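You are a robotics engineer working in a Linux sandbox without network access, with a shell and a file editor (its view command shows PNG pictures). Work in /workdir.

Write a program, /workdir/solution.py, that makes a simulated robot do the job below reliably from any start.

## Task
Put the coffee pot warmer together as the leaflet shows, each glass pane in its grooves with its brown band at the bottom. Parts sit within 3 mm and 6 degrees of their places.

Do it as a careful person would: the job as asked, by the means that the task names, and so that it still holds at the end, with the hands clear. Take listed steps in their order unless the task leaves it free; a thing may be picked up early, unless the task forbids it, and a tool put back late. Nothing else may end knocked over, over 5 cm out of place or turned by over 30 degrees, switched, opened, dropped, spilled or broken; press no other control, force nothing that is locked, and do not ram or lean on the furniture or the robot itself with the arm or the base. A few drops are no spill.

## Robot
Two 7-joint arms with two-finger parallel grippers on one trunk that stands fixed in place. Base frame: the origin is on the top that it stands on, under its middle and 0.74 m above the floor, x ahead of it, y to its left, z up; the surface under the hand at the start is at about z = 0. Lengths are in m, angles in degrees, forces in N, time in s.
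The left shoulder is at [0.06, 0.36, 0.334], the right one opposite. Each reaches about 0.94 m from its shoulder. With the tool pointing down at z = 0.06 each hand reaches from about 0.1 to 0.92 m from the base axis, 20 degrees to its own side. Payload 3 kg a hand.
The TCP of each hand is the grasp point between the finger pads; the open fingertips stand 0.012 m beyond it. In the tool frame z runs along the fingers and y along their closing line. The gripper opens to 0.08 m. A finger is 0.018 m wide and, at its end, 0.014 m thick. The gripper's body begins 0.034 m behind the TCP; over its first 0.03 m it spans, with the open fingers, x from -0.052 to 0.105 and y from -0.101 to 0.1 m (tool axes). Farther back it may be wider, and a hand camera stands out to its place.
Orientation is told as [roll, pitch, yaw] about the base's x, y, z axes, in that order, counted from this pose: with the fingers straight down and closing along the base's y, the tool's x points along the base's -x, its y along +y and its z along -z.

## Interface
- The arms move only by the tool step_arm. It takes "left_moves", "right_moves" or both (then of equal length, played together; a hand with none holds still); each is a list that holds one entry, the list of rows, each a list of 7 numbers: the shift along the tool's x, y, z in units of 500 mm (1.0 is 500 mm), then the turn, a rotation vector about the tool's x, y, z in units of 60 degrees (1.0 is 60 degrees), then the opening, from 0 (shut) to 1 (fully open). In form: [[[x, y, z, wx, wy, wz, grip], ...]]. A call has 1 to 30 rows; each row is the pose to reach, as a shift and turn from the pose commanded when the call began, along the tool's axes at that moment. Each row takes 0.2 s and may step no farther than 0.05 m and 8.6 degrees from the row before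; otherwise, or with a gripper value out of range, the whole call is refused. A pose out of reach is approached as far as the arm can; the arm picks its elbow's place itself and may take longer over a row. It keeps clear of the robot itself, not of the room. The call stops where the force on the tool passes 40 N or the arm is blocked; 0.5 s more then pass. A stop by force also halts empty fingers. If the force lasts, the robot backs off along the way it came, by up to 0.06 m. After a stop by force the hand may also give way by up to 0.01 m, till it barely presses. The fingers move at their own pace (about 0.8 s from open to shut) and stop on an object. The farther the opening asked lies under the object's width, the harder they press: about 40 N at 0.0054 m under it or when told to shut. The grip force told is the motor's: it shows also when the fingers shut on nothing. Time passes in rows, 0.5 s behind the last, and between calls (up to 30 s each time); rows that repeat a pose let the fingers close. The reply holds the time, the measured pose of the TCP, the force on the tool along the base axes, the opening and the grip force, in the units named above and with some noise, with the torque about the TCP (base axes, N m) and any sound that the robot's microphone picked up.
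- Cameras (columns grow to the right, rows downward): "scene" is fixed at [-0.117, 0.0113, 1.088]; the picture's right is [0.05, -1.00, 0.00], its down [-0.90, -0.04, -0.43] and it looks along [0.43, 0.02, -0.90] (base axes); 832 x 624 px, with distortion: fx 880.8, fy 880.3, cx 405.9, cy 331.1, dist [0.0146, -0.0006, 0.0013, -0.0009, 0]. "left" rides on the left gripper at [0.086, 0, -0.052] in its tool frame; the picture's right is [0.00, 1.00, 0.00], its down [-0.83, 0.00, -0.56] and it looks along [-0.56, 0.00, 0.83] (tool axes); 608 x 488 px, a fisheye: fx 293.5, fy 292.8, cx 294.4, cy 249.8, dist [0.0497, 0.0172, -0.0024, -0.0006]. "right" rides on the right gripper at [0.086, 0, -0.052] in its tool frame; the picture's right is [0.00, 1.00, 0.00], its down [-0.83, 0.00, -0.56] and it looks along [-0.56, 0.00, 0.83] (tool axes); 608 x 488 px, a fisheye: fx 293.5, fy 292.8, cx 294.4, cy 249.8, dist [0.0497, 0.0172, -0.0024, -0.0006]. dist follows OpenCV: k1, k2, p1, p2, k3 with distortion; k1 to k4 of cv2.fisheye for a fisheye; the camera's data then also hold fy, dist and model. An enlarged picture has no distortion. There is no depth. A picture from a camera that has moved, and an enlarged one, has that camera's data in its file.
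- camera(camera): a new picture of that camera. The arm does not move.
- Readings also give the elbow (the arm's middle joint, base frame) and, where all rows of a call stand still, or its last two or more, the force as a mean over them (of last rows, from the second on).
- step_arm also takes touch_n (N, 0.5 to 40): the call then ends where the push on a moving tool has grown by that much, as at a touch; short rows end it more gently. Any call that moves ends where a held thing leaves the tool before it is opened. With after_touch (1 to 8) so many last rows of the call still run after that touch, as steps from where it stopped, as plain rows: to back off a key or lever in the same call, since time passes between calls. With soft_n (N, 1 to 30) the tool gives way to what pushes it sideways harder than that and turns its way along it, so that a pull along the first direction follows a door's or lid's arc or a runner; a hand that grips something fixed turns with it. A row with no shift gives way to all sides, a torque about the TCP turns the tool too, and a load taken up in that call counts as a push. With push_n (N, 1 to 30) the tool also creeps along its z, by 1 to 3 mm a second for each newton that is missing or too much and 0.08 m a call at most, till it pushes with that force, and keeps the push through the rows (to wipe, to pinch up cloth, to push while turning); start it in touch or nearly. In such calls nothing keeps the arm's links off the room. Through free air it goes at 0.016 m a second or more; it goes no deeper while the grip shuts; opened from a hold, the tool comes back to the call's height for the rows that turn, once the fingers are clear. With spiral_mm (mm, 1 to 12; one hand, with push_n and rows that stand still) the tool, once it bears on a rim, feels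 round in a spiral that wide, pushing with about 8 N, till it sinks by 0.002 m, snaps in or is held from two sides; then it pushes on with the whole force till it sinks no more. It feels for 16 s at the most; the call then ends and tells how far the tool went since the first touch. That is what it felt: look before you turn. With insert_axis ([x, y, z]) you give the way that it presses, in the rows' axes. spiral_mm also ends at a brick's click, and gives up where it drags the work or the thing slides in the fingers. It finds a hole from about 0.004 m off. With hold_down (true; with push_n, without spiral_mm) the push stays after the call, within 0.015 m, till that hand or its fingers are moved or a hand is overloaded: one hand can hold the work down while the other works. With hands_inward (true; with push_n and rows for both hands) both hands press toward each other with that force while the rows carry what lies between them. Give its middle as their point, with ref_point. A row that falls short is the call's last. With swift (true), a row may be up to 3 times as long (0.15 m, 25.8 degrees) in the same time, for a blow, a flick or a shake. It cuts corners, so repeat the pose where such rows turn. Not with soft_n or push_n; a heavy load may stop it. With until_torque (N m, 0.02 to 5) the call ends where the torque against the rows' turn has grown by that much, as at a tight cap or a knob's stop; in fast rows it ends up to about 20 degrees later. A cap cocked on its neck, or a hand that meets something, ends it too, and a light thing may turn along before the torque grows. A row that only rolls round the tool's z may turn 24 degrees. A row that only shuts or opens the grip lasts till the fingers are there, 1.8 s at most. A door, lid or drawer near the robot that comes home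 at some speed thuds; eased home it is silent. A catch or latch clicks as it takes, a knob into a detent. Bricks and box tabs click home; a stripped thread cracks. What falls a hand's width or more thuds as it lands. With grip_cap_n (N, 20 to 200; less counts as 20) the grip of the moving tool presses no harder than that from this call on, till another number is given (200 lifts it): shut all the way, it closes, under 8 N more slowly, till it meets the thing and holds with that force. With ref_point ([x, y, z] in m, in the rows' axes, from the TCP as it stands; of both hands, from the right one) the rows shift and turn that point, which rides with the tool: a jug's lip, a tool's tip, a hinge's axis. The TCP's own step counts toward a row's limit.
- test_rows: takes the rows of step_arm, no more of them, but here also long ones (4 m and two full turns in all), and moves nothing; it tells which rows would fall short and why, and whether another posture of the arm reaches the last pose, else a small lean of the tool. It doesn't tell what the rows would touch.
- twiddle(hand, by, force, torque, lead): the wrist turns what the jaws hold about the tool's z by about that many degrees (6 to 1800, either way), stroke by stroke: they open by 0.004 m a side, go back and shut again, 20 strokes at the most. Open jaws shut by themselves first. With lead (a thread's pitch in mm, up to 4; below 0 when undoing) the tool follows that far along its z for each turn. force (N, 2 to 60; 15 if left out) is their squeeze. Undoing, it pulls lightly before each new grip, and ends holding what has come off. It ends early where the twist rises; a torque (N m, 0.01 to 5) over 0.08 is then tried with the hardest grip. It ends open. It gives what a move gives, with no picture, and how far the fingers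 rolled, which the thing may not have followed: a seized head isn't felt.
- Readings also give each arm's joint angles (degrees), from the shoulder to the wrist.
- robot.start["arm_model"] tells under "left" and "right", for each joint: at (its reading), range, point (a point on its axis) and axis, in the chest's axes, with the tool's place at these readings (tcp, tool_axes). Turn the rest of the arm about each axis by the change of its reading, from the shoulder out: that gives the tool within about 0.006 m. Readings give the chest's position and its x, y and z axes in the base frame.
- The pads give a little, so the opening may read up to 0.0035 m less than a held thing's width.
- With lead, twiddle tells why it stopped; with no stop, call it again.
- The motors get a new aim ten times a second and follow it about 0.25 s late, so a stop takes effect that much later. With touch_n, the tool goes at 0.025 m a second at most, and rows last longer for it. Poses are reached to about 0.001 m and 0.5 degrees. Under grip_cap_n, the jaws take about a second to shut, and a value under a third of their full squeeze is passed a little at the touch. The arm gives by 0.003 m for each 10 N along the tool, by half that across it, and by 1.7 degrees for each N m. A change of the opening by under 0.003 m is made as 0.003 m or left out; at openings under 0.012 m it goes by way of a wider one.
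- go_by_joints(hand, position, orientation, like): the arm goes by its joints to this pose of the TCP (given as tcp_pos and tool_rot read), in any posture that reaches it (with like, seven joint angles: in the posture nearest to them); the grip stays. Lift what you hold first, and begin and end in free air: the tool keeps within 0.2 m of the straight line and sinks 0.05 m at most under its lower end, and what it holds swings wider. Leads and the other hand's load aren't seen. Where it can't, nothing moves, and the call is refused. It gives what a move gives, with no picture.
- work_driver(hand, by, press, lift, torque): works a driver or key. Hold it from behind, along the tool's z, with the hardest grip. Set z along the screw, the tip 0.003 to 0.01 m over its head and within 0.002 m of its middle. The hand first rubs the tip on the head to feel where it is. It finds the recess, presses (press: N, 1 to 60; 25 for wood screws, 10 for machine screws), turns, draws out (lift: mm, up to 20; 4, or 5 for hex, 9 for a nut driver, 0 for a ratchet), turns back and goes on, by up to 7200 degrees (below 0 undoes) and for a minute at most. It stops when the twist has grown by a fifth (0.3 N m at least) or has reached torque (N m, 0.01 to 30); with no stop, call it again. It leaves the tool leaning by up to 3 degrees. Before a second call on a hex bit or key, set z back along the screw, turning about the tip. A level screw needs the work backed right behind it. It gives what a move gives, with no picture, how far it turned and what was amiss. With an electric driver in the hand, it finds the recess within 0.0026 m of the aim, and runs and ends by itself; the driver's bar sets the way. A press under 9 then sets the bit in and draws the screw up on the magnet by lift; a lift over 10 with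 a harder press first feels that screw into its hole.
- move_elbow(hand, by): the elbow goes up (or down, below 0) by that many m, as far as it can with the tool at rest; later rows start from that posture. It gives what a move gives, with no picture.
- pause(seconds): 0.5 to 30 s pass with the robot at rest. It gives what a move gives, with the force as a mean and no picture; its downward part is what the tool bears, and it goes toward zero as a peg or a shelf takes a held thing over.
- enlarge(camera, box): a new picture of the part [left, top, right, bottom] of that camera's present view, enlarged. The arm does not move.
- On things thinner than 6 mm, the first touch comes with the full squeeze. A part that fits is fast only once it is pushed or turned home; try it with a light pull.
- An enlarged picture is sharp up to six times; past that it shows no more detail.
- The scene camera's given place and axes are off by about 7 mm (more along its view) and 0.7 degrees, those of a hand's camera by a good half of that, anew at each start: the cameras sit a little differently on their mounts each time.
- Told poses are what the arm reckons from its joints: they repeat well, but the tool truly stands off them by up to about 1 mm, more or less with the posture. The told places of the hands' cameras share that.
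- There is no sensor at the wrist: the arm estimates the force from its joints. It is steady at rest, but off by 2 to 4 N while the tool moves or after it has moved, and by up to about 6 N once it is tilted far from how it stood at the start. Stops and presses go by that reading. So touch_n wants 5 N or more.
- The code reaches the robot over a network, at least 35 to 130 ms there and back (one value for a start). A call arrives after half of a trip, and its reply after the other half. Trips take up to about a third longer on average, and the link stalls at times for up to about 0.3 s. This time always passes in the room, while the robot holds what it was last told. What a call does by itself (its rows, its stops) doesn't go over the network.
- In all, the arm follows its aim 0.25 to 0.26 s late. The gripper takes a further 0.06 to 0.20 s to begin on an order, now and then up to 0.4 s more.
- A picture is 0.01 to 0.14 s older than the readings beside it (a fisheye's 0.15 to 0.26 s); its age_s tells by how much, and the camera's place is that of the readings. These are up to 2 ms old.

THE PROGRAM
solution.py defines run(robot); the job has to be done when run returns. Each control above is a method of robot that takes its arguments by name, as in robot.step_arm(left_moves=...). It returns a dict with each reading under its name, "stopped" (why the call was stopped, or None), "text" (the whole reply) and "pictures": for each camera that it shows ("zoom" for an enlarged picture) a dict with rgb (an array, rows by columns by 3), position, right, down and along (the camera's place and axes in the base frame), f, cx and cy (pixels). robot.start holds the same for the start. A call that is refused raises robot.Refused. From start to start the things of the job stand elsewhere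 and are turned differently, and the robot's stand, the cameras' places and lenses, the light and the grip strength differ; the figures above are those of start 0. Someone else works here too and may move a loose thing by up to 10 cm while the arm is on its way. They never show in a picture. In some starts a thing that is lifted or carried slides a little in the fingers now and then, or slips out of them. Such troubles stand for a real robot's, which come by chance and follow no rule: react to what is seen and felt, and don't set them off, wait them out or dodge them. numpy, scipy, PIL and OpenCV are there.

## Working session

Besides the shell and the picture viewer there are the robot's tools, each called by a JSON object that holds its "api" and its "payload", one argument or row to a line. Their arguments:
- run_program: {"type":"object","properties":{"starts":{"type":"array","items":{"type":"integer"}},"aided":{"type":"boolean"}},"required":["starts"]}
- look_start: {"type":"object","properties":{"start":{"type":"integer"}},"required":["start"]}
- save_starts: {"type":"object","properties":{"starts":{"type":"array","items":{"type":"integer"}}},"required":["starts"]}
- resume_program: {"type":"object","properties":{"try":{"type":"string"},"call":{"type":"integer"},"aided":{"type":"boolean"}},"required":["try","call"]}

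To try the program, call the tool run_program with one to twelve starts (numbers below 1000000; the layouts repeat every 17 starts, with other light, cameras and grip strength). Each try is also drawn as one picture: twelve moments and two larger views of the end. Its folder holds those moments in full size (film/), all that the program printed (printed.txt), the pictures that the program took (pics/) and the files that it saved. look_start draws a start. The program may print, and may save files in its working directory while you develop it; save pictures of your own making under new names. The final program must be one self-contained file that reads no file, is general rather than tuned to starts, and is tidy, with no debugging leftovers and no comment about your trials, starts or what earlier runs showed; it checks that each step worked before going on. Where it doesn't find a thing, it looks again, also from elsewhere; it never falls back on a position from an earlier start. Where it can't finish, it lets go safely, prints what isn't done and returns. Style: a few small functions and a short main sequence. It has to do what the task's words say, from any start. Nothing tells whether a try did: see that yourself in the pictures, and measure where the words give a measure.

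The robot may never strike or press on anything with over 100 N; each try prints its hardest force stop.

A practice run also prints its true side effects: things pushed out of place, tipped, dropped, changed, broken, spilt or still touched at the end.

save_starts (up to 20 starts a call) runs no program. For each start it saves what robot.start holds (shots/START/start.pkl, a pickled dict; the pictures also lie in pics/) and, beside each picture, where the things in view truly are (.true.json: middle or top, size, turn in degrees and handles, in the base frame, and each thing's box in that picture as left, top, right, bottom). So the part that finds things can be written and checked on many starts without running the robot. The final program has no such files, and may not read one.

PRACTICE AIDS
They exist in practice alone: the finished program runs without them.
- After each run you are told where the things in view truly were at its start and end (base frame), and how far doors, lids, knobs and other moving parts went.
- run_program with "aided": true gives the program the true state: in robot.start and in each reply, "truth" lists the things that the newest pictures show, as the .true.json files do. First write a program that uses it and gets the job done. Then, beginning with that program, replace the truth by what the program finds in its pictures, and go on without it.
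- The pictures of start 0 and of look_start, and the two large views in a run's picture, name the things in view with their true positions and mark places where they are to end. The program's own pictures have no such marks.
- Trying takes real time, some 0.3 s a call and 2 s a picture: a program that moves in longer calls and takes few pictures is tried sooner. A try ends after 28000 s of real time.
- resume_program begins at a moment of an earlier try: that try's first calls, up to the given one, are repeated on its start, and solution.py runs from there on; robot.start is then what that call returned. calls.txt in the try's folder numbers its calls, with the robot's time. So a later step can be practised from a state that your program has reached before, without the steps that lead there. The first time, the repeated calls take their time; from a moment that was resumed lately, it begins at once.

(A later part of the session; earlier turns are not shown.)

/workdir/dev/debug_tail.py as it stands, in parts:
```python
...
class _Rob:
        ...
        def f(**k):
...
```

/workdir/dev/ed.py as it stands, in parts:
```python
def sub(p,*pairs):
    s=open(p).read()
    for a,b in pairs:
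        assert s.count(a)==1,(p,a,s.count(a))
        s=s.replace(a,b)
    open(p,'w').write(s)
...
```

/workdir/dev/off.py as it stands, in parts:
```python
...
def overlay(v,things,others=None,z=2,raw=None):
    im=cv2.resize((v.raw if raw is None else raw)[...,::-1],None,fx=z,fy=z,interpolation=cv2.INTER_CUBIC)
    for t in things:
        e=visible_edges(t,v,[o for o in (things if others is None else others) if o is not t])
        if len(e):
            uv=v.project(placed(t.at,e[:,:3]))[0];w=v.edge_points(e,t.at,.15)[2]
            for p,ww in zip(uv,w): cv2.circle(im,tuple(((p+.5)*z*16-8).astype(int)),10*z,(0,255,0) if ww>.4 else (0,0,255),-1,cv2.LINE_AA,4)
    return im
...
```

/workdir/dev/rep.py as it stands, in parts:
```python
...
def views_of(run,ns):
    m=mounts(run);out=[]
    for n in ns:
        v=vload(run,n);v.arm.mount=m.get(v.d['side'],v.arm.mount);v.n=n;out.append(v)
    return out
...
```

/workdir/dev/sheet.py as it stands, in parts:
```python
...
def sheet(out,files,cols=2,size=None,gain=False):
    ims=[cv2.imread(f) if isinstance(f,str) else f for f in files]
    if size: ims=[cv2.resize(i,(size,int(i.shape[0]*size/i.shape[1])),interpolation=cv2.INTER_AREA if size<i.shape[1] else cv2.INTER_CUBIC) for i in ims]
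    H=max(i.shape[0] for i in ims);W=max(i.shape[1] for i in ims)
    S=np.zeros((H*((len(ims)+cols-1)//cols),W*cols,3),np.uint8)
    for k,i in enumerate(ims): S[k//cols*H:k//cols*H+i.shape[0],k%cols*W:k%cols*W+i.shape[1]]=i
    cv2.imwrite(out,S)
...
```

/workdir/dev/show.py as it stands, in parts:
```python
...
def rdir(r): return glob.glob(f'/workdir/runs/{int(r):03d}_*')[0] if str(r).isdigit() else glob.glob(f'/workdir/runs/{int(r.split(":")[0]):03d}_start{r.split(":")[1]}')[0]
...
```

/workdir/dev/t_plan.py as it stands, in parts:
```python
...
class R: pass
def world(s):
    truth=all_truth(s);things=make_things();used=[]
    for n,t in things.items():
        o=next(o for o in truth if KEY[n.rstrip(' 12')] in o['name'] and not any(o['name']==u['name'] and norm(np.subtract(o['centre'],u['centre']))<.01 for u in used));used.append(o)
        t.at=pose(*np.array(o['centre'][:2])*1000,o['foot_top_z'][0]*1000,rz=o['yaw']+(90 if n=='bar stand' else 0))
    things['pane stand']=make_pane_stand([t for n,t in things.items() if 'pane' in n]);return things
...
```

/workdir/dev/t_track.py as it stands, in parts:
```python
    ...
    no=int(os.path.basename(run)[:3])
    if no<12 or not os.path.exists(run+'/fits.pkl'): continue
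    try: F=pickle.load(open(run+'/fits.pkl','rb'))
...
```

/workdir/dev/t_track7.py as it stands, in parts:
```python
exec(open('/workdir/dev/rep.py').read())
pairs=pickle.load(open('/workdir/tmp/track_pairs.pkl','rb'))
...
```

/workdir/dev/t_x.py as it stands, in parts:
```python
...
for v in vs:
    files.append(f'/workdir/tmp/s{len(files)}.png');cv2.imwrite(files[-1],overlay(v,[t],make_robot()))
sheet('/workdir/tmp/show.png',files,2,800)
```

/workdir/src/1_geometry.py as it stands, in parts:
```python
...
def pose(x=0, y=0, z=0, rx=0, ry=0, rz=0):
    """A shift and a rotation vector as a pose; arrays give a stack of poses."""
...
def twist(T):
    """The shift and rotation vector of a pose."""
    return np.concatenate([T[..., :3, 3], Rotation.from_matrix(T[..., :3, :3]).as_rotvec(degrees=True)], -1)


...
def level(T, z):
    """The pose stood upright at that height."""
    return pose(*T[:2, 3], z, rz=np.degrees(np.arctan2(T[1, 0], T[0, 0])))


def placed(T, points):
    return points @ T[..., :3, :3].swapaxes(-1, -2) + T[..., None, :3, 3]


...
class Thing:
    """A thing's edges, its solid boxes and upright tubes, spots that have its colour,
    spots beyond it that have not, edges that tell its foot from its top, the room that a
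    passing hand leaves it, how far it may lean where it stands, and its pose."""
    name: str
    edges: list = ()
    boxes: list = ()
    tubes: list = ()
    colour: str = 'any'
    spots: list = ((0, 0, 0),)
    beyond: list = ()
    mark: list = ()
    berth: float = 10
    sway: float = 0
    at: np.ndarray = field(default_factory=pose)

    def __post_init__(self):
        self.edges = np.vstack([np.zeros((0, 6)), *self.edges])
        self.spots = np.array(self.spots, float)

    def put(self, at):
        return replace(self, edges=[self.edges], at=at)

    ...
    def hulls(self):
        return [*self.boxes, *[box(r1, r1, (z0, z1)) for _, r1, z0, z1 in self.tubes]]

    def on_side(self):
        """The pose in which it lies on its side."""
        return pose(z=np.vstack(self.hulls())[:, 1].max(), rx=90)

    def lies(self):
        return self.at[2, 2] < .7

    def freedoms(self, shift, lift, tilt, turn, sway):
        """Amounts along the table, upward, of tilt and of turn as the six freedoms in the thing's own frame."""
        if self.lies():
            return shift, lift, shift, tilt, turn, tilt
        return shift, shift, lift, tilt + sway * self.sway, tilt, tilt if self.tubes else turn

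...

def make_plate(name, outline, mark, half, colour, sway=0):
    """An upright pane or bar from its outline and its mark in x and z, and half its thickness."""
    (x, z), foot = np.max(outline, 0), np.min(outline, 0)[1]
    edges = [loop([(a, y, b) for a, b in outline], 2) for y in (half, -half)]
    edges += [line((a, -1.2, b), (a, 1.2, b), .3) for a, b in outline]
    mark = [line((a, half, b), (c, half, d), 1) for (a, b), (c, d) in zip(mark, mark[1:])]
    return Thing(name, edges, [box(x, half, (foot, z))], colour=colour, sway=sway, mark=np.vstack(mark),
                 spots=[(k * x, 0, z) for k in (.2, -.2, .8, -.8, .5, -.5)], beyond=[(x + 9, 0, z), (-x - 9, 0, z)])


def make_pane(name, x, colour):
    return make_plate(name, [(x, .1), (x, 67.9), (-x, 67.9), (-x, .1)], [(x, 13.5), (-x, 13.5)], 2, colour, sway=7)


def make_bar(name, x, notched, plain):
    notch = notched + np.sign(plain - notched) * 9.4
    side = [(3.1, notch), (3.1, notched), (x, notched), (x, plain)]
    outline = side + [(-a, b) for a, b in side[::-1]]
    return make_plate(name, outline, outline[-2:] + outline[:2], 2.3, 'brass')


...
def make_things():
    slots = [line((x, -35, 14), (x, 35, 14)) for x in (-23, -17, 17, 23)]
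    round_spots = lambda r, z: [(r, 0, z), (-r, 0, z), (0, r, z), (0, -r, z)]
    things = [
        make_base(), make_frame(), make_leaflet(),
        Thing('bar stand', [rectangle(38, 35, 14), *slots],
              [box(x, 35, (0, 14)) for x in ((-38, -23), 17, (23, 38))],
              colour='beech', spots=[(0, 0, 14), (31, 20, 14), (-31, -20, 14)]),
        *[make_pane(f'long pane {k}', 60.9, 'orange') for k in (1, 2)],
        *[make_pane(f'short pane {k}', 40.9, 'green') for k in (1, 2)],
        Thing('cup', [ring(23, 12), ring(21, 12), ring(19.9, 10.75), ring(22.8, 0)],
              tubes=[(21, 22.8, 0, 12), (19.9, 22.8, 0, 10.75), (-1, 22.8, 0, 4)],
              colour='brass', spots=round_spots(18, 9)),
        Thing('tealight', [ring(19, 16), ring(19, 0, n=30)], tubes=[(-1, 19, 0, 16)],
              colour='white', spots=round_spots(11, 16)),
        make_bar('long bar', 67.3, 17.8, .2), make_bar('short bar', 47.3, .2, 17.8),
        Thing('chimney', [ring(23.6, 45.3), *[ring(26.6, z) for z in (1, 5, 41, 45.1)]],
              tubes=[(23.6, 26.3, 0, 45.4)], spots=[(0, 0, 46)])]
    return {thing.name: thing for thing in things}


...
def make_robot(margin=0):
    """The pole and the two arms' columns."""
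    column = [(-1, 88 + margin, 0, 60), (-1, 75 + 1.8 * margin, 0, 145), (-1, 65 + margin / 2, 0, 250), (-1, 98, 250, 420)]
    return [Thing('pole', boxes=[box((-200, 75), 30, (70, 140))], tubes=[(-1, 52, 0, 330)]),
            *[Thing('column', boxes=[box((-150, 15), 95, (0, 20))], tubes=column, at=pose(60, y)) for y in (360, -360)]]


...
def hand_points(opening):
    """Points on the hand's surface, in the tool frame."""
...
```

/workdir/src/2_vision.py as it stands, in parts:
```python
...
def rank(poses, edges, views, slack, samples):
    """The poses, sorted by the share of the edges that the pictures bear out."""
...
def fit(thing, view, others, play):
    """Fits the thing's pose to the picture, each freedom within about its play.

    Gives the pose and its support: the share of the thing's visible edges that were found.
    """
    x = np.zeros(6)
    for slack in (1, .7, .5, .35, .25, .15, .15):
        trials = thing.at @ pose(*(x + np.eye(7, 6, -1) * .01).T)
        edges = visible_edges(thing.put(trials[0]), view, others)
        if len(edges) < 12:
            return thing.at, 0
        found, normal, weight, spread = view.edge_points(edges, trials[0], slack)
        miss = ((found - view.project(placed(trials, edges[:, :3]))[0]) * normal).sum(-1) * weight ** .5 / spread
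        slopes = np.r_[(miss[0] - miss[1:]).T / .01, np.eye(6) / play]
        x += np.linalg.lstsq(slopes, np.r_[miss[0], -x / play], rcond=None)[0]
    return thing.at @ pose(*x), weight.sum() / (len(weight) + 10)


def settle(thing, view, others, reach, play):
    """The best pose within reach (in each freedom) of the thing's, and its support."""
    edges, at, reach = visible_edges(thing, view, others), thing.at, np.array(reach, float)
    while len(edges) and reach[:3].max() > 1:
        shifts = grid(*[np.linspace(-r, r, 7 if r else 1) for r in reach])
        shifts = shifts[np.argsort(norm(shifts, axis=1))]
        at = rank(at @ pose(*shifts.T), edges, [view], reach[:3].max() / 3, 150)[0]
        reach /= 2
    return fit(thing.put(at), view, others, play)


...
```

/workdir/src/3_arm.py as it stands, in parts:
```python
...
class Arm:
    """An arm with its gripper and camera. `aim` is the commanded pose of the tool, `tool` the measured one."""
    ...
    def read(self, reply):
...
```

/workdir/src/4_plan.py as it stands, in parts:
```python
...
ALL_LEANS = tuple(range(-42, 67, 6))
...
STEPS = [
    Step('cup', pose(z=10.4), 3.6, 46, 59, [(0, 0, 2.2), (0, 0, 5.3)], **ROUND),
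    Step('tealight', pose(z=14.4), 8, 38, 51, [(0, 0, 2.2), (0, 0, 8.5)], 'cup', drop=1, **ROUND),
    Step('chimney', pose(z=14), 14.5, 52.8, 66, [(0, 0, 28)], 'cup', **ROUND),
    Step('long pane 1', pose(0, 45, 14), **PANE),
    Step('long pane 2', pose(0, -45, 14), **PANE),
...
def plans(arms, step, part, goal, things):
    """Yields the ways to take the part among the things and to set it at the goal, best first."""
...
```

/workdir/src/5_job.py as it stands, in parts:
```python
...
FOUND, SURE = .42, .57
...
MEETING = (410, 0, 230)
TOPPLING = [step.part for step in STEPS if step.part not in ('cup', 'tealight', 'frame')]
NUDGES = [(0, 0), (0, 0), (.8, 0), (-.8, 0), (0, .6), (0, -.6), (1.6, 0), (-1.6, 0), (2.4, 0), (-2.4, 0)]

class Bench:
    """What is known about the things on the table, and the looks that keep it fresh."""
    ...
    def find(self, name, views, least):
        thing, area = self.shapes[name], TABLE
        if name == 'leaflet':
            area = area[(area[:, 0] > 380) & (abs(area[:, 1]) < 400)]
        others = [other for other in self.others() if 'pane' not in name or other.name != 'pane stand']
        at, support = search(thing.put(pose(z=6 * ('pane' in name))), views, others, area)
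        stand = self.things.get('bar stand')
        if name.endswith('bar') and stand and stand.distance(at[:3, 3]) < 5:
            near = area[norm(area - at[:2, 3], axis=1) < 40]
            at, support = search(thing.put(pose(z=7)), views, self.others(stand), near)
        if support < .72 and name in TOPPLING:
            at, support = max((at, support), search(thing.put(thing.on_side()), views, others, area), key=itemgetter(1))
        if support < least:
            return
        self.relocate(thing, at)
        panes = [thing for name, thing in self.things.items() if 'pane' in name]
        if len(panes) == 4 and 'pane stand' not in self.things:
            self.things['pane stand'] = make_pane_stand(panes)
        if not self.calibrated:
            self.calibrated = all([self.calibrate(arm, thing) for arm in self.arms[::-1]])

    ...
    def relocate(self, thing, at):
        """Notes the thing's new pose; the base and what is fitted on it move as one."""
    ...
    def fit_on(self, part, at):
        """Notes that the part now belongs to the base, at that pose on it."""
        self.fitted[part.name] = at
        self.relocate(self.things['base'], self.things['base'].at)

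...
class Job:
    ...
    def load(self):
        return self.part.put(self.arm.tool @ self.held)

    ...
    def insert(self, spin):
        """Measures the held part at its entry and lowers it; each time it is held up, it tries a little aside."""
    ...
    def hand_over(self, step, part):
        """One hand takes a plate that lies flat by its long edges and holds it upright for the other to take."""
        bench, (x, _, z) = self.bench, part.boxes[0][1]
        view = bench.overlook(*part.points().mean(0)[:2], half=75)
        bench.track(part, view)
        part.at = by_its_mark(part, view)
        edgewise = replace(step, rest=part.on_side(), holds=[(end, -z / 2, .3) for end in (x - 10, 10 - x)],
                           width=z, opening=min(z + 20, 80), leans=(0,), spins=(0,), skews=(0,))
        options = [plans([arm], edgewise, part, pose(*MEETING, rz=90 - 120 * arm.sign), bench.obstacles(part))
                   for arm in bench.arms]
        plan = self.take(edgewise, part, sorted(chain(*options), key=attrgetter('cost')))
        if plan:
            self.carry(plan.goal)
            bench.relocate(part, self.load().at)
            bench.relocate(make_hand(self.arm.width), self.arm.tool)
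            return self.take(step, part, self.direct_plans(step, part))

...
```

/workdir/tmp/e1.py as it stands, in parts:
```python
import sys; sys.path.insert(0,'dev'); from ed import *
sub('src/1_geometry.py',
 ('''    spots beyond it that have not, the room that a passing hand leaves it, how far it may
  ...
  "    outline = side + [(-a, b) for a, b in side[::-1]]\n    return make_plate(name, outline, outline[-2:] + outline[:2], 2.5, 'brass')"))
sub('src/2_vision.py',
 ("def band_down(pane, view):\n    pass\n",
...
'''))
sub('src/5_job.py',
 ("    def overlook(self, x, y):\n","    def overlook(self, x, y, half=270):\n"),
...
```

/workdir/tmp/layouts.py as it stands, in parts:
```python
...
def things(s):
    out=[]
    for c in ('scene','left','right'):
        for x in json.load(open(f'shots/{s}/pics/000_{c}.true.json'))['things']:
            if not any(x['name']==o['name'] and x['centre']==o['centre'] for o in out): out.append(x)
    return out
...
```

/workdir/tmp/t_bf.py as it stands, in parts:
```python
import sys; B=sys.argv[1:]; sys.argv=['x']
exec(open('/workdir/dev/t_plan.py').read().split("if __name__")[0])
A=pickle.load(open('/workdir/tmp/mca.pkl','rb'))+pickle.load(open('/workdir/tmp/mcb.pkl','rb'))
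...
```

```bash
cd /workdir && cat dev/t_plan.py; grep -E "TOOK|TROUBLE|test:|FITTED|search (short|long) pane|search base" runs/030_start108/log.txt | cut -c1-200 | head -50; grep -E "TOOK .*pane|search (short|long) pane|search base" runs/027_start91/log.txt | cut -c1-200 | head -20
```

```text
exec(open('/workdir/dev/off.py').read())
class R: pass
def world(s):
    truth=all_truth(s);things=make_things();used=[]
    for n,t in things.items():
        o=next(o for o in truth if KEY[n.rstrip(' 12')] in o['name'] and not any(o['name']==u['name'] and norm(np.subtract(o['centre'],u['centre']))<.01 for u in used));used.append(o)
        t.at=pose(*np.array(o['centre'][:2])*1000,o['foot_top_z'][0]*1000,rz=o['yaw']+(90 if n=='bar stand' else 0))
    things['pane stand']=make_pane_stand([t for n,t in things.items() if 'pane' in n]);return things
if __name__=='__main__':
  for s in map(int,sys.argv[1:]):
    r=R();r.start=pickle.load(open(f'/workdir/shots/{s}/start.pkl','rb'));arms=[Arm(r,'left',{}),Arm(r,'right',{})];things=world(s);fix=make_robot();out=[];t0=time.time()
    def desc(b): lean=np.degrees(np.arccos(-b.grasp[2,2]));return f'{b.arm.side[0]}{b.cost:.0f}'+(f'/{lean:.0f}°' if lean>1 else '')+(f'x{abs(b.grasp[0,3]):.0f}' if abs(b.grasp[0,3])>5 else '')+('T' if abs(b.spin[0,1])>.1 and 'bar' in st.part else '')
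    start={n:t.at for n,t in things.items()}
    for st in STEPS:
        p=things[st.part];oth=[t for t in things.values() if t is not p];goal=things['base'].at@st.goal
        pl=list(islice(plans(arms,st,p,goal,oth),1))
        o=desc(pl[0]) if pl else '-'
        if not pl or pl[0].cost>15:
            pl=list(islice(plans(arms,replace(st,leans=LEANS),p,raised(p.at,100),[t.put(start[t.name]) for t in oth]),1));o=st.part.upper()+f'({o}; early {desc(pl[0]) if pl else None})'
        out.append(o);p.at=goal
    print(s,' '.join(out),f'{time.time()-t0:.0f}s',flush=True)
[48s c28]   search base 0.68 at[316.78  68.96  -1.72 -89.93] 
[106s c59]   search long pane 1 0.81 at[ 345.34  243.25    5.95 -107.48] 
[106s c59]   search long pane 2 0.78 at[305.79 255.99   5.84  72.77] 
[106s c59]   search short pane 1 0.74 at[267.68 268.75   5.99  72.48] 
[106s c59]   search short pane 2 0.70 at[ 228.56  280.66    5.95 -107.75] 
[106s c59]   search short pane 2 0.36 at[286.99 258.32   1.85 -81.68] 
[146s c63] test: right hand would fall short: row 11 (row 11: the arm would meet the other arm; short by 0.158 m and 185.0 degrees; another posture of the arm reaches the last pose)
[168s c76] TOOK cup ('right', np.float64(13.9), np.float64(-120.0), array([ 0.62,  0.  , 18.91,  0.  , 12.  ,  0.  ]))
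[192s c94] FITTED cup [-0.48  0.52  0.    0.    0.   -0.  ]
[212s c106] TOOK tealight ('right', np.float64(8.4), np.float64(0.0), array([ 0. ,  0. , 20.5,  0. , -0. ,  0. ]))
[234s c123] FITTED tealight [ 1.56  0.59  0.    0.    0.   -0.  ]
[265s c139] TOOK chimney ('left', np.float64(5.4), np.float64(38.0), array([ 0.,  0., 40.,  0., -0.,  0.]))
[287s c157] FITTED chimney [ 0.05  0.74  0.    0.    0.   -0.  ]
[318s c173] TOOK long pane 1 ('right', np.float64(5.1), np.float64(180.0), array([ 0.,  0., 63.,  0., -0.,  0.]))
[343s c192] FITTED long pane 1 [-0.12  0.43  0.    0.    0.   -0.05]
[358s c204] TOOK long pane 2 ('right', np.float64(6.1), np.float64(0.0), array([ 0.,  0., 63.,  0., -0.,  0.]))
[383s c223] FITTED long pane 2 [-0.39  0.27  0.    0.    0.   -0.03]
[398s c235] TOOK short pane 1 ('right', np.float64(7.6), np.float64(0.0), array([ 0.,  0., 63.,  0., -0.,  0.]))
[424s c254] FITTED short pane 1 [ 0.37  0.46  0.    0.    0.   -0.02]
[424s c255] test: right hand would fall short: row 12, 13 (row 12: the arm would meet the robot's body; short by 0.018 m and 0.0 degrees; another posture of the arm reaches the last pose)
[424s c256] test: right hand would fall short: row 11, 12, 13, 14 (row 11: the arm would meet the robot's body; short by 0.015 m and 0.0 degrees; another posture of the arm reaches the las
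[424s c257] test: right hand would fall short: row 11, 12, 13 (row 11: the arm would meet the robot's body; short by 0.003 m and 2.0 degrees; another posture of the arm reaches the last po
[424s c258] test: right hand would fall short: row 11, 12, 13 (row 11: the arm would meet the robot's body; short by 0.015 m and 1.0 degrees; another posture of the arm reaches the last po
[424s c259] test: right hand would fall short: row 11, 12, 13 (row 11: the arm would meet the robot's body; short by 0.011 m and 5.0 degrees; another posture of the arm reaches the last po
[424s c260] test: right hand would fall short: row 11, 12, 13, 14, 15 (row 11: the arm would meet the robot's body; short by 0.012 m and 1.0 degrees; another posture of the arm reaches the
[424s c261] test: right hand would fall short: row 11, 12, 13 (row 11: the arm would meet the robot's body; short by 0.012 m and 6.0 degrees; another posture of the arm reaches the last po
[424s c262] test: right hand would fall short: row 11, 12, 13 (row 11: the arm would meet the robot's body; short by 0.01 m and 5.0 degrees; another posture of the arm reaches the last pos
[424s c263] test: right hand would fall short: row 11, 12, 13, 14 (row 11: the arm would meet the robot's body; short by 0.021 m and 1.0 degrees; another posture of the arm reaches the las
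[424s c263] TOOK short pane 2 None
[424s c263] TROUBLE the short pane 2 cannot be reached
[486s c293]   search base 0.69 at[315.54  68.92   0.1  -89.92] 
[486s c293]   search short pane 2 0.69 at[229.99 280.9    5.97  72.26] 
[486s c293]   search short pane 2 0.38 at[271.04 270.6    1.95 -81.82] 
[486s c294] test: right hand would fall short: row 11, 12, 13, 14 (row 11: the arm would meet the robot's body; short by 0.005 m and 1.0 degrees; another posture of the arm reaches the las
[486s c295] test: right hand would fall short: row 11, 12, 13, 14 (row 11: the arm would meet the robot's body; short by 0.018 m and 3.0 degrees; another posture of the arm reaches the las
[486s c296] test: right hand would fall short: row 11, 12, 13 (row 11: the arm would meet the robot's body; short by 0.018 m and 3.0 degrees; another posture of the arm reaches the last po
[486s c297] test: right hand would fall short: row 11, 12, 13 (row 11: the arm would meet the robot's body; short by 0.007 m and 0.0 degrees; another posture of the arm reaches the last po
[486s c298] test: right hand would fall short: row 11, 12, 13, 14 (row 11: the arm would meet the robot's body; short by 0.016 m and 3.0 degrees; another posture of the arm reaches the las
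[486s c299] test: right hand would fall short: row 11, 12, 13 (row 11: the arm would meet the robot's body; short by 0.017 m and 1.0 degrees; another posture of the arm reaches the last po
[486s c300] test: right hand would fall short: row 11, 12, 13, 14 (row 11: the arm would meet the robot's body; short by 0.019 m and 1.0 degrees; another posture of the arm reaches the las
[486s c301] test: right hand would fall short: row 11, 12, 13 (row 11: the arm would meet the robot's body; short by 0.015 m and 1.0 degrees; another posture of the arm reaches the last po
[486s c301] TOOK short pane 2 None
[486s c301] TROUBLE the short pane 2 cannot be reached
[566s c327]   search base 0.69 at[315.55  69.03  -0.07 -89.94] 
[566s c327]   search short pane 2 0.69 at[229.77 280.58   5.93  72.19] 
[566s c327]   search short pane 2 0.31 at[294.11 272.45   1.85 -81.89] 
[566s c328] test: right hand would fall short: row 11, 12, 13, 14 (row 11: the arm would meet the robot's body; short by 0.005 m and 1.0 degrees; another posture of the arm reaches the las
[566s c329] test: right hand would fall short: row 11, 12, 13, 14 (row 11: the arm would meet the robot's body; short by 0.018 m and 3.0 degrees; another posture of the arm reaches the las
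[566s c330] test: right hand would fall short: row 11, 12, 13, 14 (row 11: the arm would meet the robot's body; short by 0.018 m and 3.0 degrees; another posture of the arm reaches the las
[566s c331] test: right hand would fall short: row 11, 12, 13 (row 11: the arm would meet the robot's body; short by 0.013 m and 1.0 degrees; another posture of the arm reaches the last po
[47s c28]   search base 0.74 at[312.22  72.59   0.86 -90.36] 
[105s c59]   search long pane 1 0.81 at[345.82 242.02   5.99  72.4 ] 
[105s c59]   search long pane 2 0.78 at[306.86 255.04   5.84  72.56] 
[105s c59]   search short pane 1 0.74 at[ 269.11  269.44    5.99 -107.42] 
[105s c59]   search short pane 2 0.65 at[231.13 278.71   5.87  72.51] 
[105s c59]   search short pane 2 0.30 at[288.29 262.25   2.01 -79.64] 
[316s c173] TOOK long pane 1 ('right', np.float64(5.1), np.float64(0.0), array([ 0.,  0., 63.,  0., -0.,  0.]))
[356s c204] TOOK long pane 2 ('right', np.float64(6.1), np.float64(0.0), array([ 0.,  0., 63.,  0., -0.,  0.]))
[395s c235] TOOK short pane 1 ('right', np.float64(7.6), np.float64(180.0), array([ 0.,  0., 63.,  0., -0.,  0.]))
[438s c266] TOOK short pane 2 ('right', np.float64(29.4), np.float64(0.0), array([-26.22,   0.  ,  70.62, -37.42,   0.  , 176.07]))
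```

```bash
cd /workdir && ls shots | tr '\n' ' '; cat > dev/t_108.py <<'E'
exec(open('/workdir/dev/t_plan.py').read().split("if __name__")[0])
r=R();r.start=pickle.load(open('/workdir/shots/6/start.pkl','rb'));arms=[Arm(r,'left',{}),Arm(r,'right',{})];things=world(6)
for st in STEPS[:6]: things[st.part].at=things['base'].at@st.goal
st=STEPS[6];p=things[st.part];p.at=pose(228.6,280.7,6,rz=72.3);oth=[t for t in things.values() if t is not p];goal=things['base'].at@st.goal
hp=hand_points(17)
def show(st,n=12):
    out=[]
    for pl in plans(arms,st,p,goal,oth):
        T=p.at@pl.spin@pl.grasp;h=placed(T,hp);rr=norm(h[:,:2]-(60,360),axis=1);k=rr.argmin()
        out.append((rr[k],h[k,2],pl.cost,pl.arm.side,np.degrees(np.arcsin(pl.grasp[0,2])),pl.grasp[[0,2],3],twist(pl.spin)[3:]))
    print(len(out))
    for o in out[:6]+sorted(out,key=lambda o:-o[0])[:6]: print('   r%.0f z%.0f cost%.0f %s lean%.0f'%o[:5],o[5],o[6])
show(st)
show(replace(st,leans=ALL_LEANS,holds=[(x,0,tip) for tip in (51,56,59) for x in (18,-18,22,-22,25,-25)]))
E
export OMP_NUM_THREADS=1; python dev/t_108.py
```

```text
0 1 10 11 12 13 14 15 16 2 3 4 5 6 7 8 9 66
   r94 z117 cost35 right lean-24 [26.22 70.62] [  0.   0. 180.]
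   r94 z117 cost35 right lean24 [-26.22  70.62] [0. 0. 0.]
   r92 z117 cost36 right lean-35 [13.72 70.99] [  0.   0. 180.]
   r92 z117 cost36 right lean35 [-13.72  70.99] [0. 0. 0.]
   r88 z117 cost36 right lean-24 [13.22 70.62] [  0.   0. 180.]
   r88 z117 cost36 right lean24 [-13.22  70.62] [0. 0. 0.]
   r94 z117 cost40 right lean24 [-26.22  70.62] [0. 0. 0.]
   r94 z117 cost35 right lean-24 [26.22 70.62] [  0.   0. 180.]
   r94 z117 cost35 right lean24 [-26.22  70.62] [0. 0. 0.]
   r94 z117 cost40 right lean-24 [26.22 70.62] [  0.   0. 180.]
   r92 z117 cost36 right lean-35 [13.72 70.99] [  0.   0. 180.]
   r92 z117 cost36 right lean35 [-13.72  70.99] [0. 0. 0.]
286
   r97 z120 cost28 right lean-36 [23.76 74.  ] [  0.   0. 180.]
   r98 z120 cost29 right lean-36 [26.76 74.  ] [  0.   0. 180.]
   r97 z117 cost29 right lean-36 [23.76 71.  ] [  0.   0. 180.]
   r96 z120 cost30 right lean-30 [26.5  73.89] [  0.   0. 180.]
   r97 z120 cost30 right lean36 [-23.76  74.  ] [0. 0. 0.]
   r95 z117 cost31 right lean-30 [23.5  70.89] [  0.   0. 180.]
   r104 z115 cost33 left lean-60 [20.6  72.79] [  0.   0. 180.]
   r104 z115 cost34 left lean60 [-20.6   72.79] [0. 0. 0.]
   r101 z120 cost37 right lean-42 [27.01 73.94] [  0.   0. 180.]
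   r101 z120 cost39 right lean42 [-27.01  73.94] [0. 0. 0.]
   r99 z120 cost35 right lean-42 [24.01 73.94] [  0.   0. 180.]
   r99 z120 cost37 right lean42 [-24.01  73.94] [0. 0. 0.]
```

```bash
cd /workdir && for r in 016_start57 018_start80 015_start43 013_start4 017_start74 016_start52; do echo == $r; grep -E "TROUBLE|search (short|long) pane|NOTE moved pane" runs/$r/log.txt | cut -c1-140 | head -16; done; grep -h "NOTE moved" runs/*/log.txt | awk '{print $5,$6,$7}' | sed 's/\[.*//' | sort | uniq -c
```

```text
== 016_start57
[96s c63]   search long pane 1 0.78 at[345.27 244.58   6.02  72.67] err[ 1.3  0.6 -0. ] tilt0
[96s c63]   search long pane 2 0.74 at[ 306.72  256.99    5.84 -107.11] err[ 0.9  0.9 -0.2] tilt0
[96s c63]   search short pane 1 0.74 at[266.28 267.97   6.03  72.01] err[-1.7 -0.1 -0. ] tilt0
[96s c63]   search short pane 2 0.64 at[ 228.02  279.97    5.91 -108.08] err[-1.9 -0.  -0.1] tilt0
[336s c195] TROUBLE the long pane 2 is no longer where it was
[378s c225]   search long pane 2 0.50 at[ 309.12  256.09    5.89 -107.1 ] err[ 4.1 -0.9 -0.2] tilt6
[378s c225]   search short pane 1 0.45 at[262.86 251.78   6.01  72.21] err[ -3.1 -17.2  -0. ] tilt6
[378s c225]   search short pane 2 0.41 at[230.03 279.75   6.03  71.73] err[ 2.  -1.3 -0. ] tilt6
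[414s c231]   search short pane 2 0.44 at[230.02 279.76   6.02  71.69] err[ 2.  -1.3 -0. ] tilt6
[428s c235] TROUBLE the long pane 2 is no longer where it was
[471s c265]   search long pane 2 0.50 at[300.81 250.84   5.99  72.33] err[-4.2 -6.2 -0.1] tilt6
[471s c265]   search short pane 1 0.59 at[ 267.87  267.21    6.   -107.7 ] err[ 1.9 -1.8 -0.1] tilt6
[471s c265]   search short pane 2 0.44 at[ 230.06  279.48    5.99 -108.5 ] err[ 2.1 -1.5 -0.1] tilt6
[508s c269] TROUBLE the long pane 2 is no longer where it was
[550s c299]   search long pane 2 0.45 at[307.6  251.91   5.98  72.76] err[ 2.6 -5.1 -0.1] tilt6
[550s c299]   search short pane 1 0.45 at[ 262.78  251.78    6.01 -107.81] err[ -3.2 -17.2  -0. ] tilt6
== 018_start80
[108s c59]   search long pane 1 0.63 at[457.59 130.45   5.91  93.18] err[ 1.2 -2.5 -0.1] tilt0
[108s c59]   search long pane 2 0.50 at[366.41  93.89   6.    94.81] err[-89.6 -39.1  -0.1] tilt0
[108s c59]   search short pane 1 0.71 at[375.63 127.69   6.    93.18] err[-0.3 -0.3 -0.1] tilt0
[108s c59]   search short pane 2 0.56 at[418.39 128.2    6.03  92.95] err[ 1.5 -1.9 -0. ] tilt0
[371s c196] TROUBLE the long pane 2 is no longer where it was
[419s c223]   search long pane 2 0.46 at[369.59 102.68   6.03  91.6 ] err[-127.3  -32.3   -0. ] tilt0
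[419s c223]   search short pane 1 0.73 at[377.41 126.13   5.96  93.4 ] err[ 1.4 -1.9 -0.1] tilt0
[419s c223]   search short pane 2 0.62 at[418.71 128.41   6.01  92.95] err[ 1.7 -1.6 -0.1] tilt0
[419s c223] TROUBLE the long pane 2 cannot be reached
[499s c249]   search long pane 2 0.39 at[365.84  94.82   5.98 -85.79] err[  6.  124.8  -8.1] tilt0
[499s c249]   search short pane 1 0.72 at[377.28 126.29   5.92 -86.56] err[ 1.3 -1.7 -0.1] tilt0
[499s c249]   search short pane 2 0.61 at[418.37 128.45   6.    93.1 ] err[ 1.5 -1.6 -0.1] tilt0
[537s c254]   search long pane 2 0.65 at[497.31 132.7    5.98 -86.65] err[ 1.1 -2.3 -0.1] tilt0
== 015_start43
[92s c63]   search long pane 1 0.74 at[318.88  40.13   5.76  54.02] err[ 1.8  0.2 -0.2] tilt0
[92s c63]   search long pane 2 0.73 at[351.19  16.74   5.85  54.02] err[ 1.1  0.8 -0.2] tilt0
[92s c63]   search short pane 1 0.62 at[254.06  87.32   5.92  53.52] err[ 1.1  0.3 -0.1] tilt0
[92s c63]   search short pane 2 0.59 at[ 285.71   63.74    5.94 -125.7 ] err[ 0.7  0.7 -0.1] tilt0
[400s c243] TROUBLE the tealight does not go into its place
[451s c280]   search long pane 1 0.73 at[319.    39.95   5.73  54.04] err[ 2.   0.  -0.3] tilt0
[451s c280]   search long pane 2 0.72 at[ 351.38   16.62    5.82 -125.97] err[ 1.3  0.7 -0.2] tilt0
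[451s c280]   search short pane 1 0.59 at[285.95  63.83   5.91  54.34] err[ 1.   0.8 -0.1] tilt0
[451s c280]   search short pane 2 0.59 at[254.31  87.27   5.95  53.48] err[ 1.3  0.2 -0.1] tilt0
[804s c510] TROUBLE the long pane 2 does not go into its place
[856s c547]   search long pane 2 0.61 at[347.42  20.6    5.94  54.22] err[-0.7  1.7 -0.1] tilt5
[856s c547]   search short pane 1 0.61 at[ 254.09   87.53    5.92 -126.42] err[ 2.1  0.5 -0.1] tilt0
[856s c547]   search short pane 2 0.58 at[285.46  63.97   5.86  54.22] err[ 0.5 -0.  -0.1] tilt0
[970s c609] TROUBLE the long pane 2 is not seen in the fingers
[974s c612] TROUBLE the long pane 2 is not seen in the fingers
[1019s c646]   search long pane 2 0.72 at[355.54  33.53   5.91  54.38] err[ 1.5  0.6 -0.1] tilt0
== 013_start4
[75s c45]   search long pane 1 0.69 at[376.51  59.51   5.89 107.38] err[ 1.5 -0.5 -0.1] tilt0
[75s c45]   search long pane 2 0.69 at[414.81  70.69   5.81 -72.35] err[ 1.8 -1.3 -0.2] tilt0
[75s c45]   search short pane 1 0.79 at[338.16  47.15   6.01 -72.57] err[ 1.2 -0.8  0. ] tilt0
[75s c45]   search short pane 2 0.65 at[300.06  35.04   5.95 -72.71] err[ 1.1 -0.9 -0.1] tilt0
[627s c311] TROUBLE the short pane 2 does not go into its place
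[664s c337]   search short pane 2 0.63 at[299.44  35.02   5.97 106.59] err[ 1.4 -1.  -0. ] tilt0
[810s c425] TROUBLE the short pane 2 does not go into its place
[850s c452]   search short pane 2 0.56 at[296.55  32.7    6.04 107.54] err[ 0.4 -2.3  0. ] tilt4
[892s c458] TROUBLE the short pane 2 is no longer where it was
[914s c475]   search short pane 2 0.54 at[296.55  33.02   6.   -72.7 ] err[ 0.5 -2.   0. ] tilt4
[956s c481] TROUBLE the short pane 2 is no longer where it was
== 017_start74
[110s c59]   search long pane 1 0.77 at[345.16 243.24   5.98  72.36] err[ 1.2 -0.8 -0.1] tilt0
[110s c59]   search long pane 2 0.76 at[ 305.97  256.71    5.85 -107.64] err[ 0.7  0.4 -0.2] tilt0
[110s c59]   search short pane 1 0.75 at[267.97 266.62   6.03  71.85] err[ 0.  -1.4 -0. ] tilt0
[110s c59]   search short pane 2 0.66 at[230.7  278.55   5.97  71.73] err[ 0.3 -1.3 -0.1] tilt0
[496s c316] TROUBLE the short pane 2 is not seen where it was set down
[553s c346]   search short pane 2 0.29 at[469.8  300.74   5.98  89.54] err[ 4.  -7.2 37.9] tilt90
[591s c351]   search short pane 2 0.29 at[469.8  300.74   5.98  89.54] err[ 4.  -7.2 37.9] tilt90
[600s c356]   search short pane 2 0.45 at[315.85 -14.48   6.01  -0.33] err[  0.9 -18.5  -8.1] tilt0
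[600s c356] TROUBLE the short pane 2 cannot be reached
[657s c382]   search short pane 2 0.27 at[469.6  302.05   5.97  89.81] err[ 4.  -5.9 37.9] tilt90
[694s c387]   search short pane 2 0.26 at[ 463.2   303.14    5.99 -108.61] err[-2.9 -4.8 37.9] tilt90
[704s c392]   search short pane 2 0.49 at[315.33 -14.42   6.01  -0.29] err[  0.3 -18.5  -8.1] tilt0
[704s c392] TROUBLE the short pane 2 cannot be reached
[762s c418]   search short pane 2 0.26 at[455.84 301.88   5.99 -93.95] err[-9.6 -6.1 37.9] tilt90
[799s c423]   search short pane 2 0.26 at[455.84 301.88   5.99 -93.95] err[-9.6 -6.1 37.9] tilt90
[808s c428]   search short pane 2 0.39 at[312.88 -14.5    6.    -0.21] err[ -2.1 -18.5  -8.1] tilt0
== 016_start52
[96s c63]   search long pane 1 0.82 at[377.14 181.31   6.02 -72.51] err[-1.9 -0.7 -0. ] tilt0
[96s c63]   search long pane 2 0.71 at[415.46 193.74   5.94 107.6 ] err[-1.7 -0.3 -0.1] tilt0
[96s c63]   search short pane 1 0.77 at[300.78 157.33   5.95 107.1 ] err[-1.2 -0.6 -0.1] tilt0
[96s c63]   search short pane 2 0.64 at[338.86 169.27   5.99 107.2 ] err[-2.1 -0.7 -0.1] tilt0
[438s c255] TROUBLE the short pane 1 slipped out of the fingers
[482s c285]   search short pane 1 0.57 at[341.15 172.1    5.97 -73.07] err[-2.8  1.1 -0.1] tilt6
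[482s c285]   search short pane 2 0.36 at[326.39 164.89   6.   129.17] err[ 4.4 -2.1 -4.1] tilt40
[518s c291]   search short pane 2 0.41 at[325.6  160.     5.98 135.05] err[ 3.6 -7.  -4.1] tilt40
[527s c297]   search short pane 2 0.41 at[325.6  160.     5.98 135.05] err[ 3.6 -7.  -4.1] tilt40
[545s c306]   search short pane 2 0.42 at[325.6  160.     5.98 135.05] err[ 3.6 -7.  -4.1] tilt40
[563s c315]   search short pane 2 0.42 at[325.6  160.     5.98 135.05] err[ 3.6 -7.  -4.1] tilt40
[580s c324]   search short pane 2 0.42 at[325.6  160.     5.98 135.05] err[ 3.6 -7.  -4.1] tilt40
[627s c332] TROUBLE the short pane 1 is no longer where it was
[671s c362]   search short pane 1 0.59 at[343.41 164.72   5.94 -72.5 ] err[-0.5 -6.2 -0.1] tilt6
[671s c362]   search short pane 2 0.44 at[313.52 154.98   6.02 107.06] err[ -8.6 -12.1  -4. ] tilt40
[708s c366] TROUBLE the short pane 1 is no longer where it was
      4 beech pane stand
     15 brass candle cup
      6 bronze crown frame
      3 bronze warmer base
      5 leaflet 
     12 long brass grate
     14 short brass grate
     13 short glass chimney
     13 white tealight 
```

```bash
cd /workdir && cp -r src tmp/src_030 && python - <<'E'
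import sys; sys.path.insert(0,'dev')
from ed import *
sub('src/1_geometry.py',
("""def placed(T, points):""",'''def shifted(T, moves):
    """The pose after moves (rows of a shift and a turn) that are told in its upright frame."""
    upright = level(T, T[2, 3])
    return upright @ pose(*moves.T) @ inv(upright) @ T


def placed(T, points):'''),
('''    """A thing's edges, its solid boxes and upright tubes, spots that have its colour,
    spots beyond it that have not, edges that tell its foot from its top, the room that a
    passing hand leaves it, how far it may lean where it stands, and its pose."""
    name: str
    edges: list = ()
    boxes: list = ()
    tubes: list = ()
    colour: str = 'any'
    spots: list = ((0, 0, 0),)
    beyond: list = ()
    mark: list = ()
    berth: float = 10
    sway: float = 0
''','''    """The shape and look of a thing, and its pose."""
    name: str
    edges: list = ()
    boxes: list = ()
    tubes: list = ()              # inner and outer radius, foot and top
    colour: str = 'any'
    spots: list = ((0, 0, 0),)    # points that have its colour
    beyond: list = ()             # points beside it that have not
    mark: list = ()               # edges that tell its foot from its top
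    rests: list = (pose(),)       # how it may stand or lie, the usual way first
    berth: float = 10             # the room that a passing hand leaves it
    sway: float = 0               # how far it may lean where it stands
'''),
('''    def on_side(self):
        """The pose in which it lies on its side."""
        return pose(z=np.vstack(self.hulls())[:, 1].max(), rx=90)

    def lies(self):
        return self.at[2, 2] < .7
''','''    def lies(self):
        return self.at[2, 2] < .6

    def leans(self):
        return .6 <= self.at[2, 2] < .92
'''),
('''        """Amounts along the table, upward, of tilt and of turn as the six freedoms in the thing's own frame."""
        if self.lies():
            return shift, lift, shift, tilt, turn, tilt
''','''        """Amounts along the table, upward, of tilt and of turn as the six freedoms of `shifted`."""
        if self.lies():
            return shift, shift, lift, tilt, tilt, turn
'''),
('''def make_plate(name, outline, mark, half, colour, sway=0):''','''def make_plate(name, outline, mark, half, colour, rests, sway=0):'''),
('''colour=colour, sway=sway, mark=np.vstack(mark),
''','''colour=colour, mark=np.vstack(mark),
                 rests=[*rests, pose(z=half, rx=90)], sway=sway,
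'''),
('''    return make_plate(name, [(x, .1), (x, 67.9), (-x, 67.9), (-x, .1)], [(x, 13.5), (-x, 13.5)], 2, colour, sway=7)
''','''    """A pane stands in a slot of its stand, or leans from the slot's mouth on the next pane."""
    return make_plate(name, [(x, .1), (x, 67.9), (-x, 67.9), (-x, .1)], [(x, 13.5), (-x, 13.5)], 2, colour,
                      [pose(z=6), pose(z=6, rx=6), pose(z=18, rx=40)], sway=7)
'''),
("2.3, 'brass')","2.3, 'brass', [pose()])"),
("spots=[(0, 0, 46)])]","spots=[(0, 0, 46)], rests=[pose(), pose(z=26.3, rx=90)])]"),
)
sub('src/2_vision.py',
("trials = thing.at @ pose(*(x + np.eye(7, 6, -1) * .01).T)","trials = shifted(thing.at, x + np.eye(7, 6, -1) * .01)"),
("return thing.at @ pose(*x), weight","return shifted(thing.at, x), weight"),
("at = rank(at @ pose(*shifts.T), edges","at = rank(shifted(at, shifts), edges"),
)
sub('src/5_job.py',
("TOPPLING = [step.part for step in STEPS if step.part not in ('cup', 'tealight', 'frame')]\n",""),
("search(thing.put(pose(z=6 * ('pane' in name))), views","search(thing.put(thing.rests[0]), views"),
("""        if support < .72 and name in TOPPLING:
            at, support = max((at, support), search(thing.put(thing.on_side()), views, others, area), key=itemgetter(1))
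""","""        for rest in thing.rests[1:] if support < .72 else ():
            toppled, share = search(thing.put(rest), views, others, area)
            if .92 * share > support:
                at, support = toppled, .92 * share
"""),
("rest=part.on_side()","rest=part.rests[-1]"),
)
E
cat > dev/t_survey.py <<'E'
"""t_survey.py run:start v1,v2,.. fitted_count : replays Bench.find for the panes"""
exec(open('/workdir/dev/rep.py').read())
run=rdir(B[0]);vs=views_of(run,list(map(int,B[1].split(','))));nf=int(B[2]);F=pickle.load(open(run+'/fits.pkl','rb'))
n0=vs[0].n
b=Bench.__new__(Bench);b.fixtures,b.shapes=make_robot(),make_things();b.things,b.fitted,b.calibrated={},{},True
base=[f for f in F if f[1]=='base' and (f[0]<n0 or n0==1)][-1 if n0>1 else 8][3];b.relocate(b.shapes['base'],base)
for st in STEPS[:nf]: b.fit_on(b.shapes[st.part],st.goal)
_s=search
def search(t,*a):
    t0=time.time();at,s=_s(t,*a);mid=placed(at,np.array([[0,0,34.]]))[0]
    print(f'   {t.name} rest{np.degrees(np.arccos(t.at[2,2])):.0f} {s:.2f} foot{at[:3,3].round()} mid{mid.round()} yaw{twist(level(at,0))[5]:.0f} tilt{np.degrees(np.arccos(at[2,2])):.0f} {time.time()-t0:.0f}s',flush=True);return at,s
for name in b.shapes:
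    if name not in b.things and ('pane' in name or len(B)>3 or name=='leaflet'): b.find(name,vs,FOUND)
files=[]
for v in vs:
    files.append(f'/workdir/tmp/s{len(files)}.png');cv2.imwrite(files[-1],overlay(v,[t for n,t in b.things.items() if 'pane' in n and 'stand' not in n and n not in b.fitted]))
sheet('/workdir/tmp/show.png',files,2,800)
E
export OMP_NUM_THREADS=1; grep -E "^\[[0-9]+s c[0-9]+\]   v[0-9]+ " runs/030_start113/log.txt | awk '{print $3}' | uniq | tr '\n' ' ' | cut -c100-; echo; grep -E "   v[0-9]+ " runs/016_start52/log.txt | awk '{print $3}' | uniq | tr '\n' ' ' | cut -c100-; echo
(python dev/t_survey.py 30:113 46,47,48,49 5 > tmp/o0.txt &  python dev/t_survey.py 30:106 34,35,36,37 3 > tmp/o1.txt; wait); cat tmp/o0.txt tmp/o1.txt
```

```text
28 v29 v30 v31 v32 v33 v34 v35 v36 v37 v38 v39 v40 v41 v42 v43 v44 v45 v55 v56 v61 v71 v72 

24 v25 v26 v27 v28 v29 v30 v31 v32 v33 v34 v35 v36 v37 v38 v39 v40 v41 v42 v43 v53 v58 

   leaflet rest0 0.77 foot[ 635. -140.    0.] mid[ 635. -140.   34.] yaw-93 tilt0 2s
   short pane 1 rest0 0.55 foot[385. 129.   6.] mid[385. 128.  40.] yaw-114 tilt0 2s
   short pane 1 rest6 0.69 foot[379. 132.   6.] mid[382. 130.  40.] yaw66 tilt6 2s
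   short pane 1 rest40 0.76 foot[344. 152.  18.] mid[364. 142.  44.] yaw66 tilt40 2s
   short pane 1 rest90 0.53 foot[414. 120.   2.] mid[383. 134.   2.] yaw-114 tilt90 2s
   short pane 2 rest0 0.67 foot[386. 128.   6.] mid[386. 128.  40.] yaw-114 tilt1 2s
   short pane 2 rest6 0.76 foot[380. 131.   6.] mid[383. 130.  40.] yaw66 tilt5 2s
   short pane 2 rest40 0.49 foot[428. 119.  18.] mid[409. 128.  44.] yaw-114 tilt39 3s
   short pane 2 rest90 0.37 foot[444. 104.   2.] mid[413. 118.   2.] yaw-114 tilt90 3s
   leaflet rest0 0.76 foot[ 638. -169.   -0.] mid[ 638. -169.   34.] yaw-88 tilt0 3s
   long pane 1 rest0 0.55 foot[416.  71.   6.] mid[416.  71.  40.] yaw108 tilt0 3s
   long pane 1 rest6 0.61 foot[429.  81.   6.] mid[424.  79.  40.] yaw-72 tilt9 3s
   long pane 1 rest40 0.75 foot[374.  59.  18.] mid[396.  66.  44.] yaw108 tilt41 4s
   long pane 1 rest90 0.57 foot[375.  56.   1.] mid[407.  66.   1.] yaw107 tilt90 3s
   long pane 2 rest0 0.65 foot[415.  80.   6.] mid[416.  81.  40.] yaw108 tilt2 3s
   long pane 2 rest6 0.76 foot[412.  71.   6.] mid[416.  72.  40.] yaw108 tilt7 3s
   long pane 2 rest40 0.47 foot[115. 541.  18.] mid[115. 521.  45.] yaw0 tilt38 3s
   long pane 2 rest90 0.60 foot[331.  88.   2.] mid[342.  55.   2.] yaw17 tilt90 3s
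   short pane 1 rest0 0.79 foot[338.  48.   6.] mid[337.  48.  40.] yaw108 tilt0 2s
   short pane 2 rest0 0.48 foot[302.  36.   6.] mid[303.  36.  40.] yaw104 tilt1 1s
   short pane 2 rest6 0.77 foot[298.  36.   6.] mid[302.  37.  40.] yaw107 tilt6 1s
   short pane 2 rest40 0.43 foot[345.  50.  18.] mid[325.  44.  45.] yaw-72 tilt38 2s
   short pane 2 rest90 0.42 foot[364.  57.   2.] mid[332.  45.   2.] yaw-70 tilt90 2s
```

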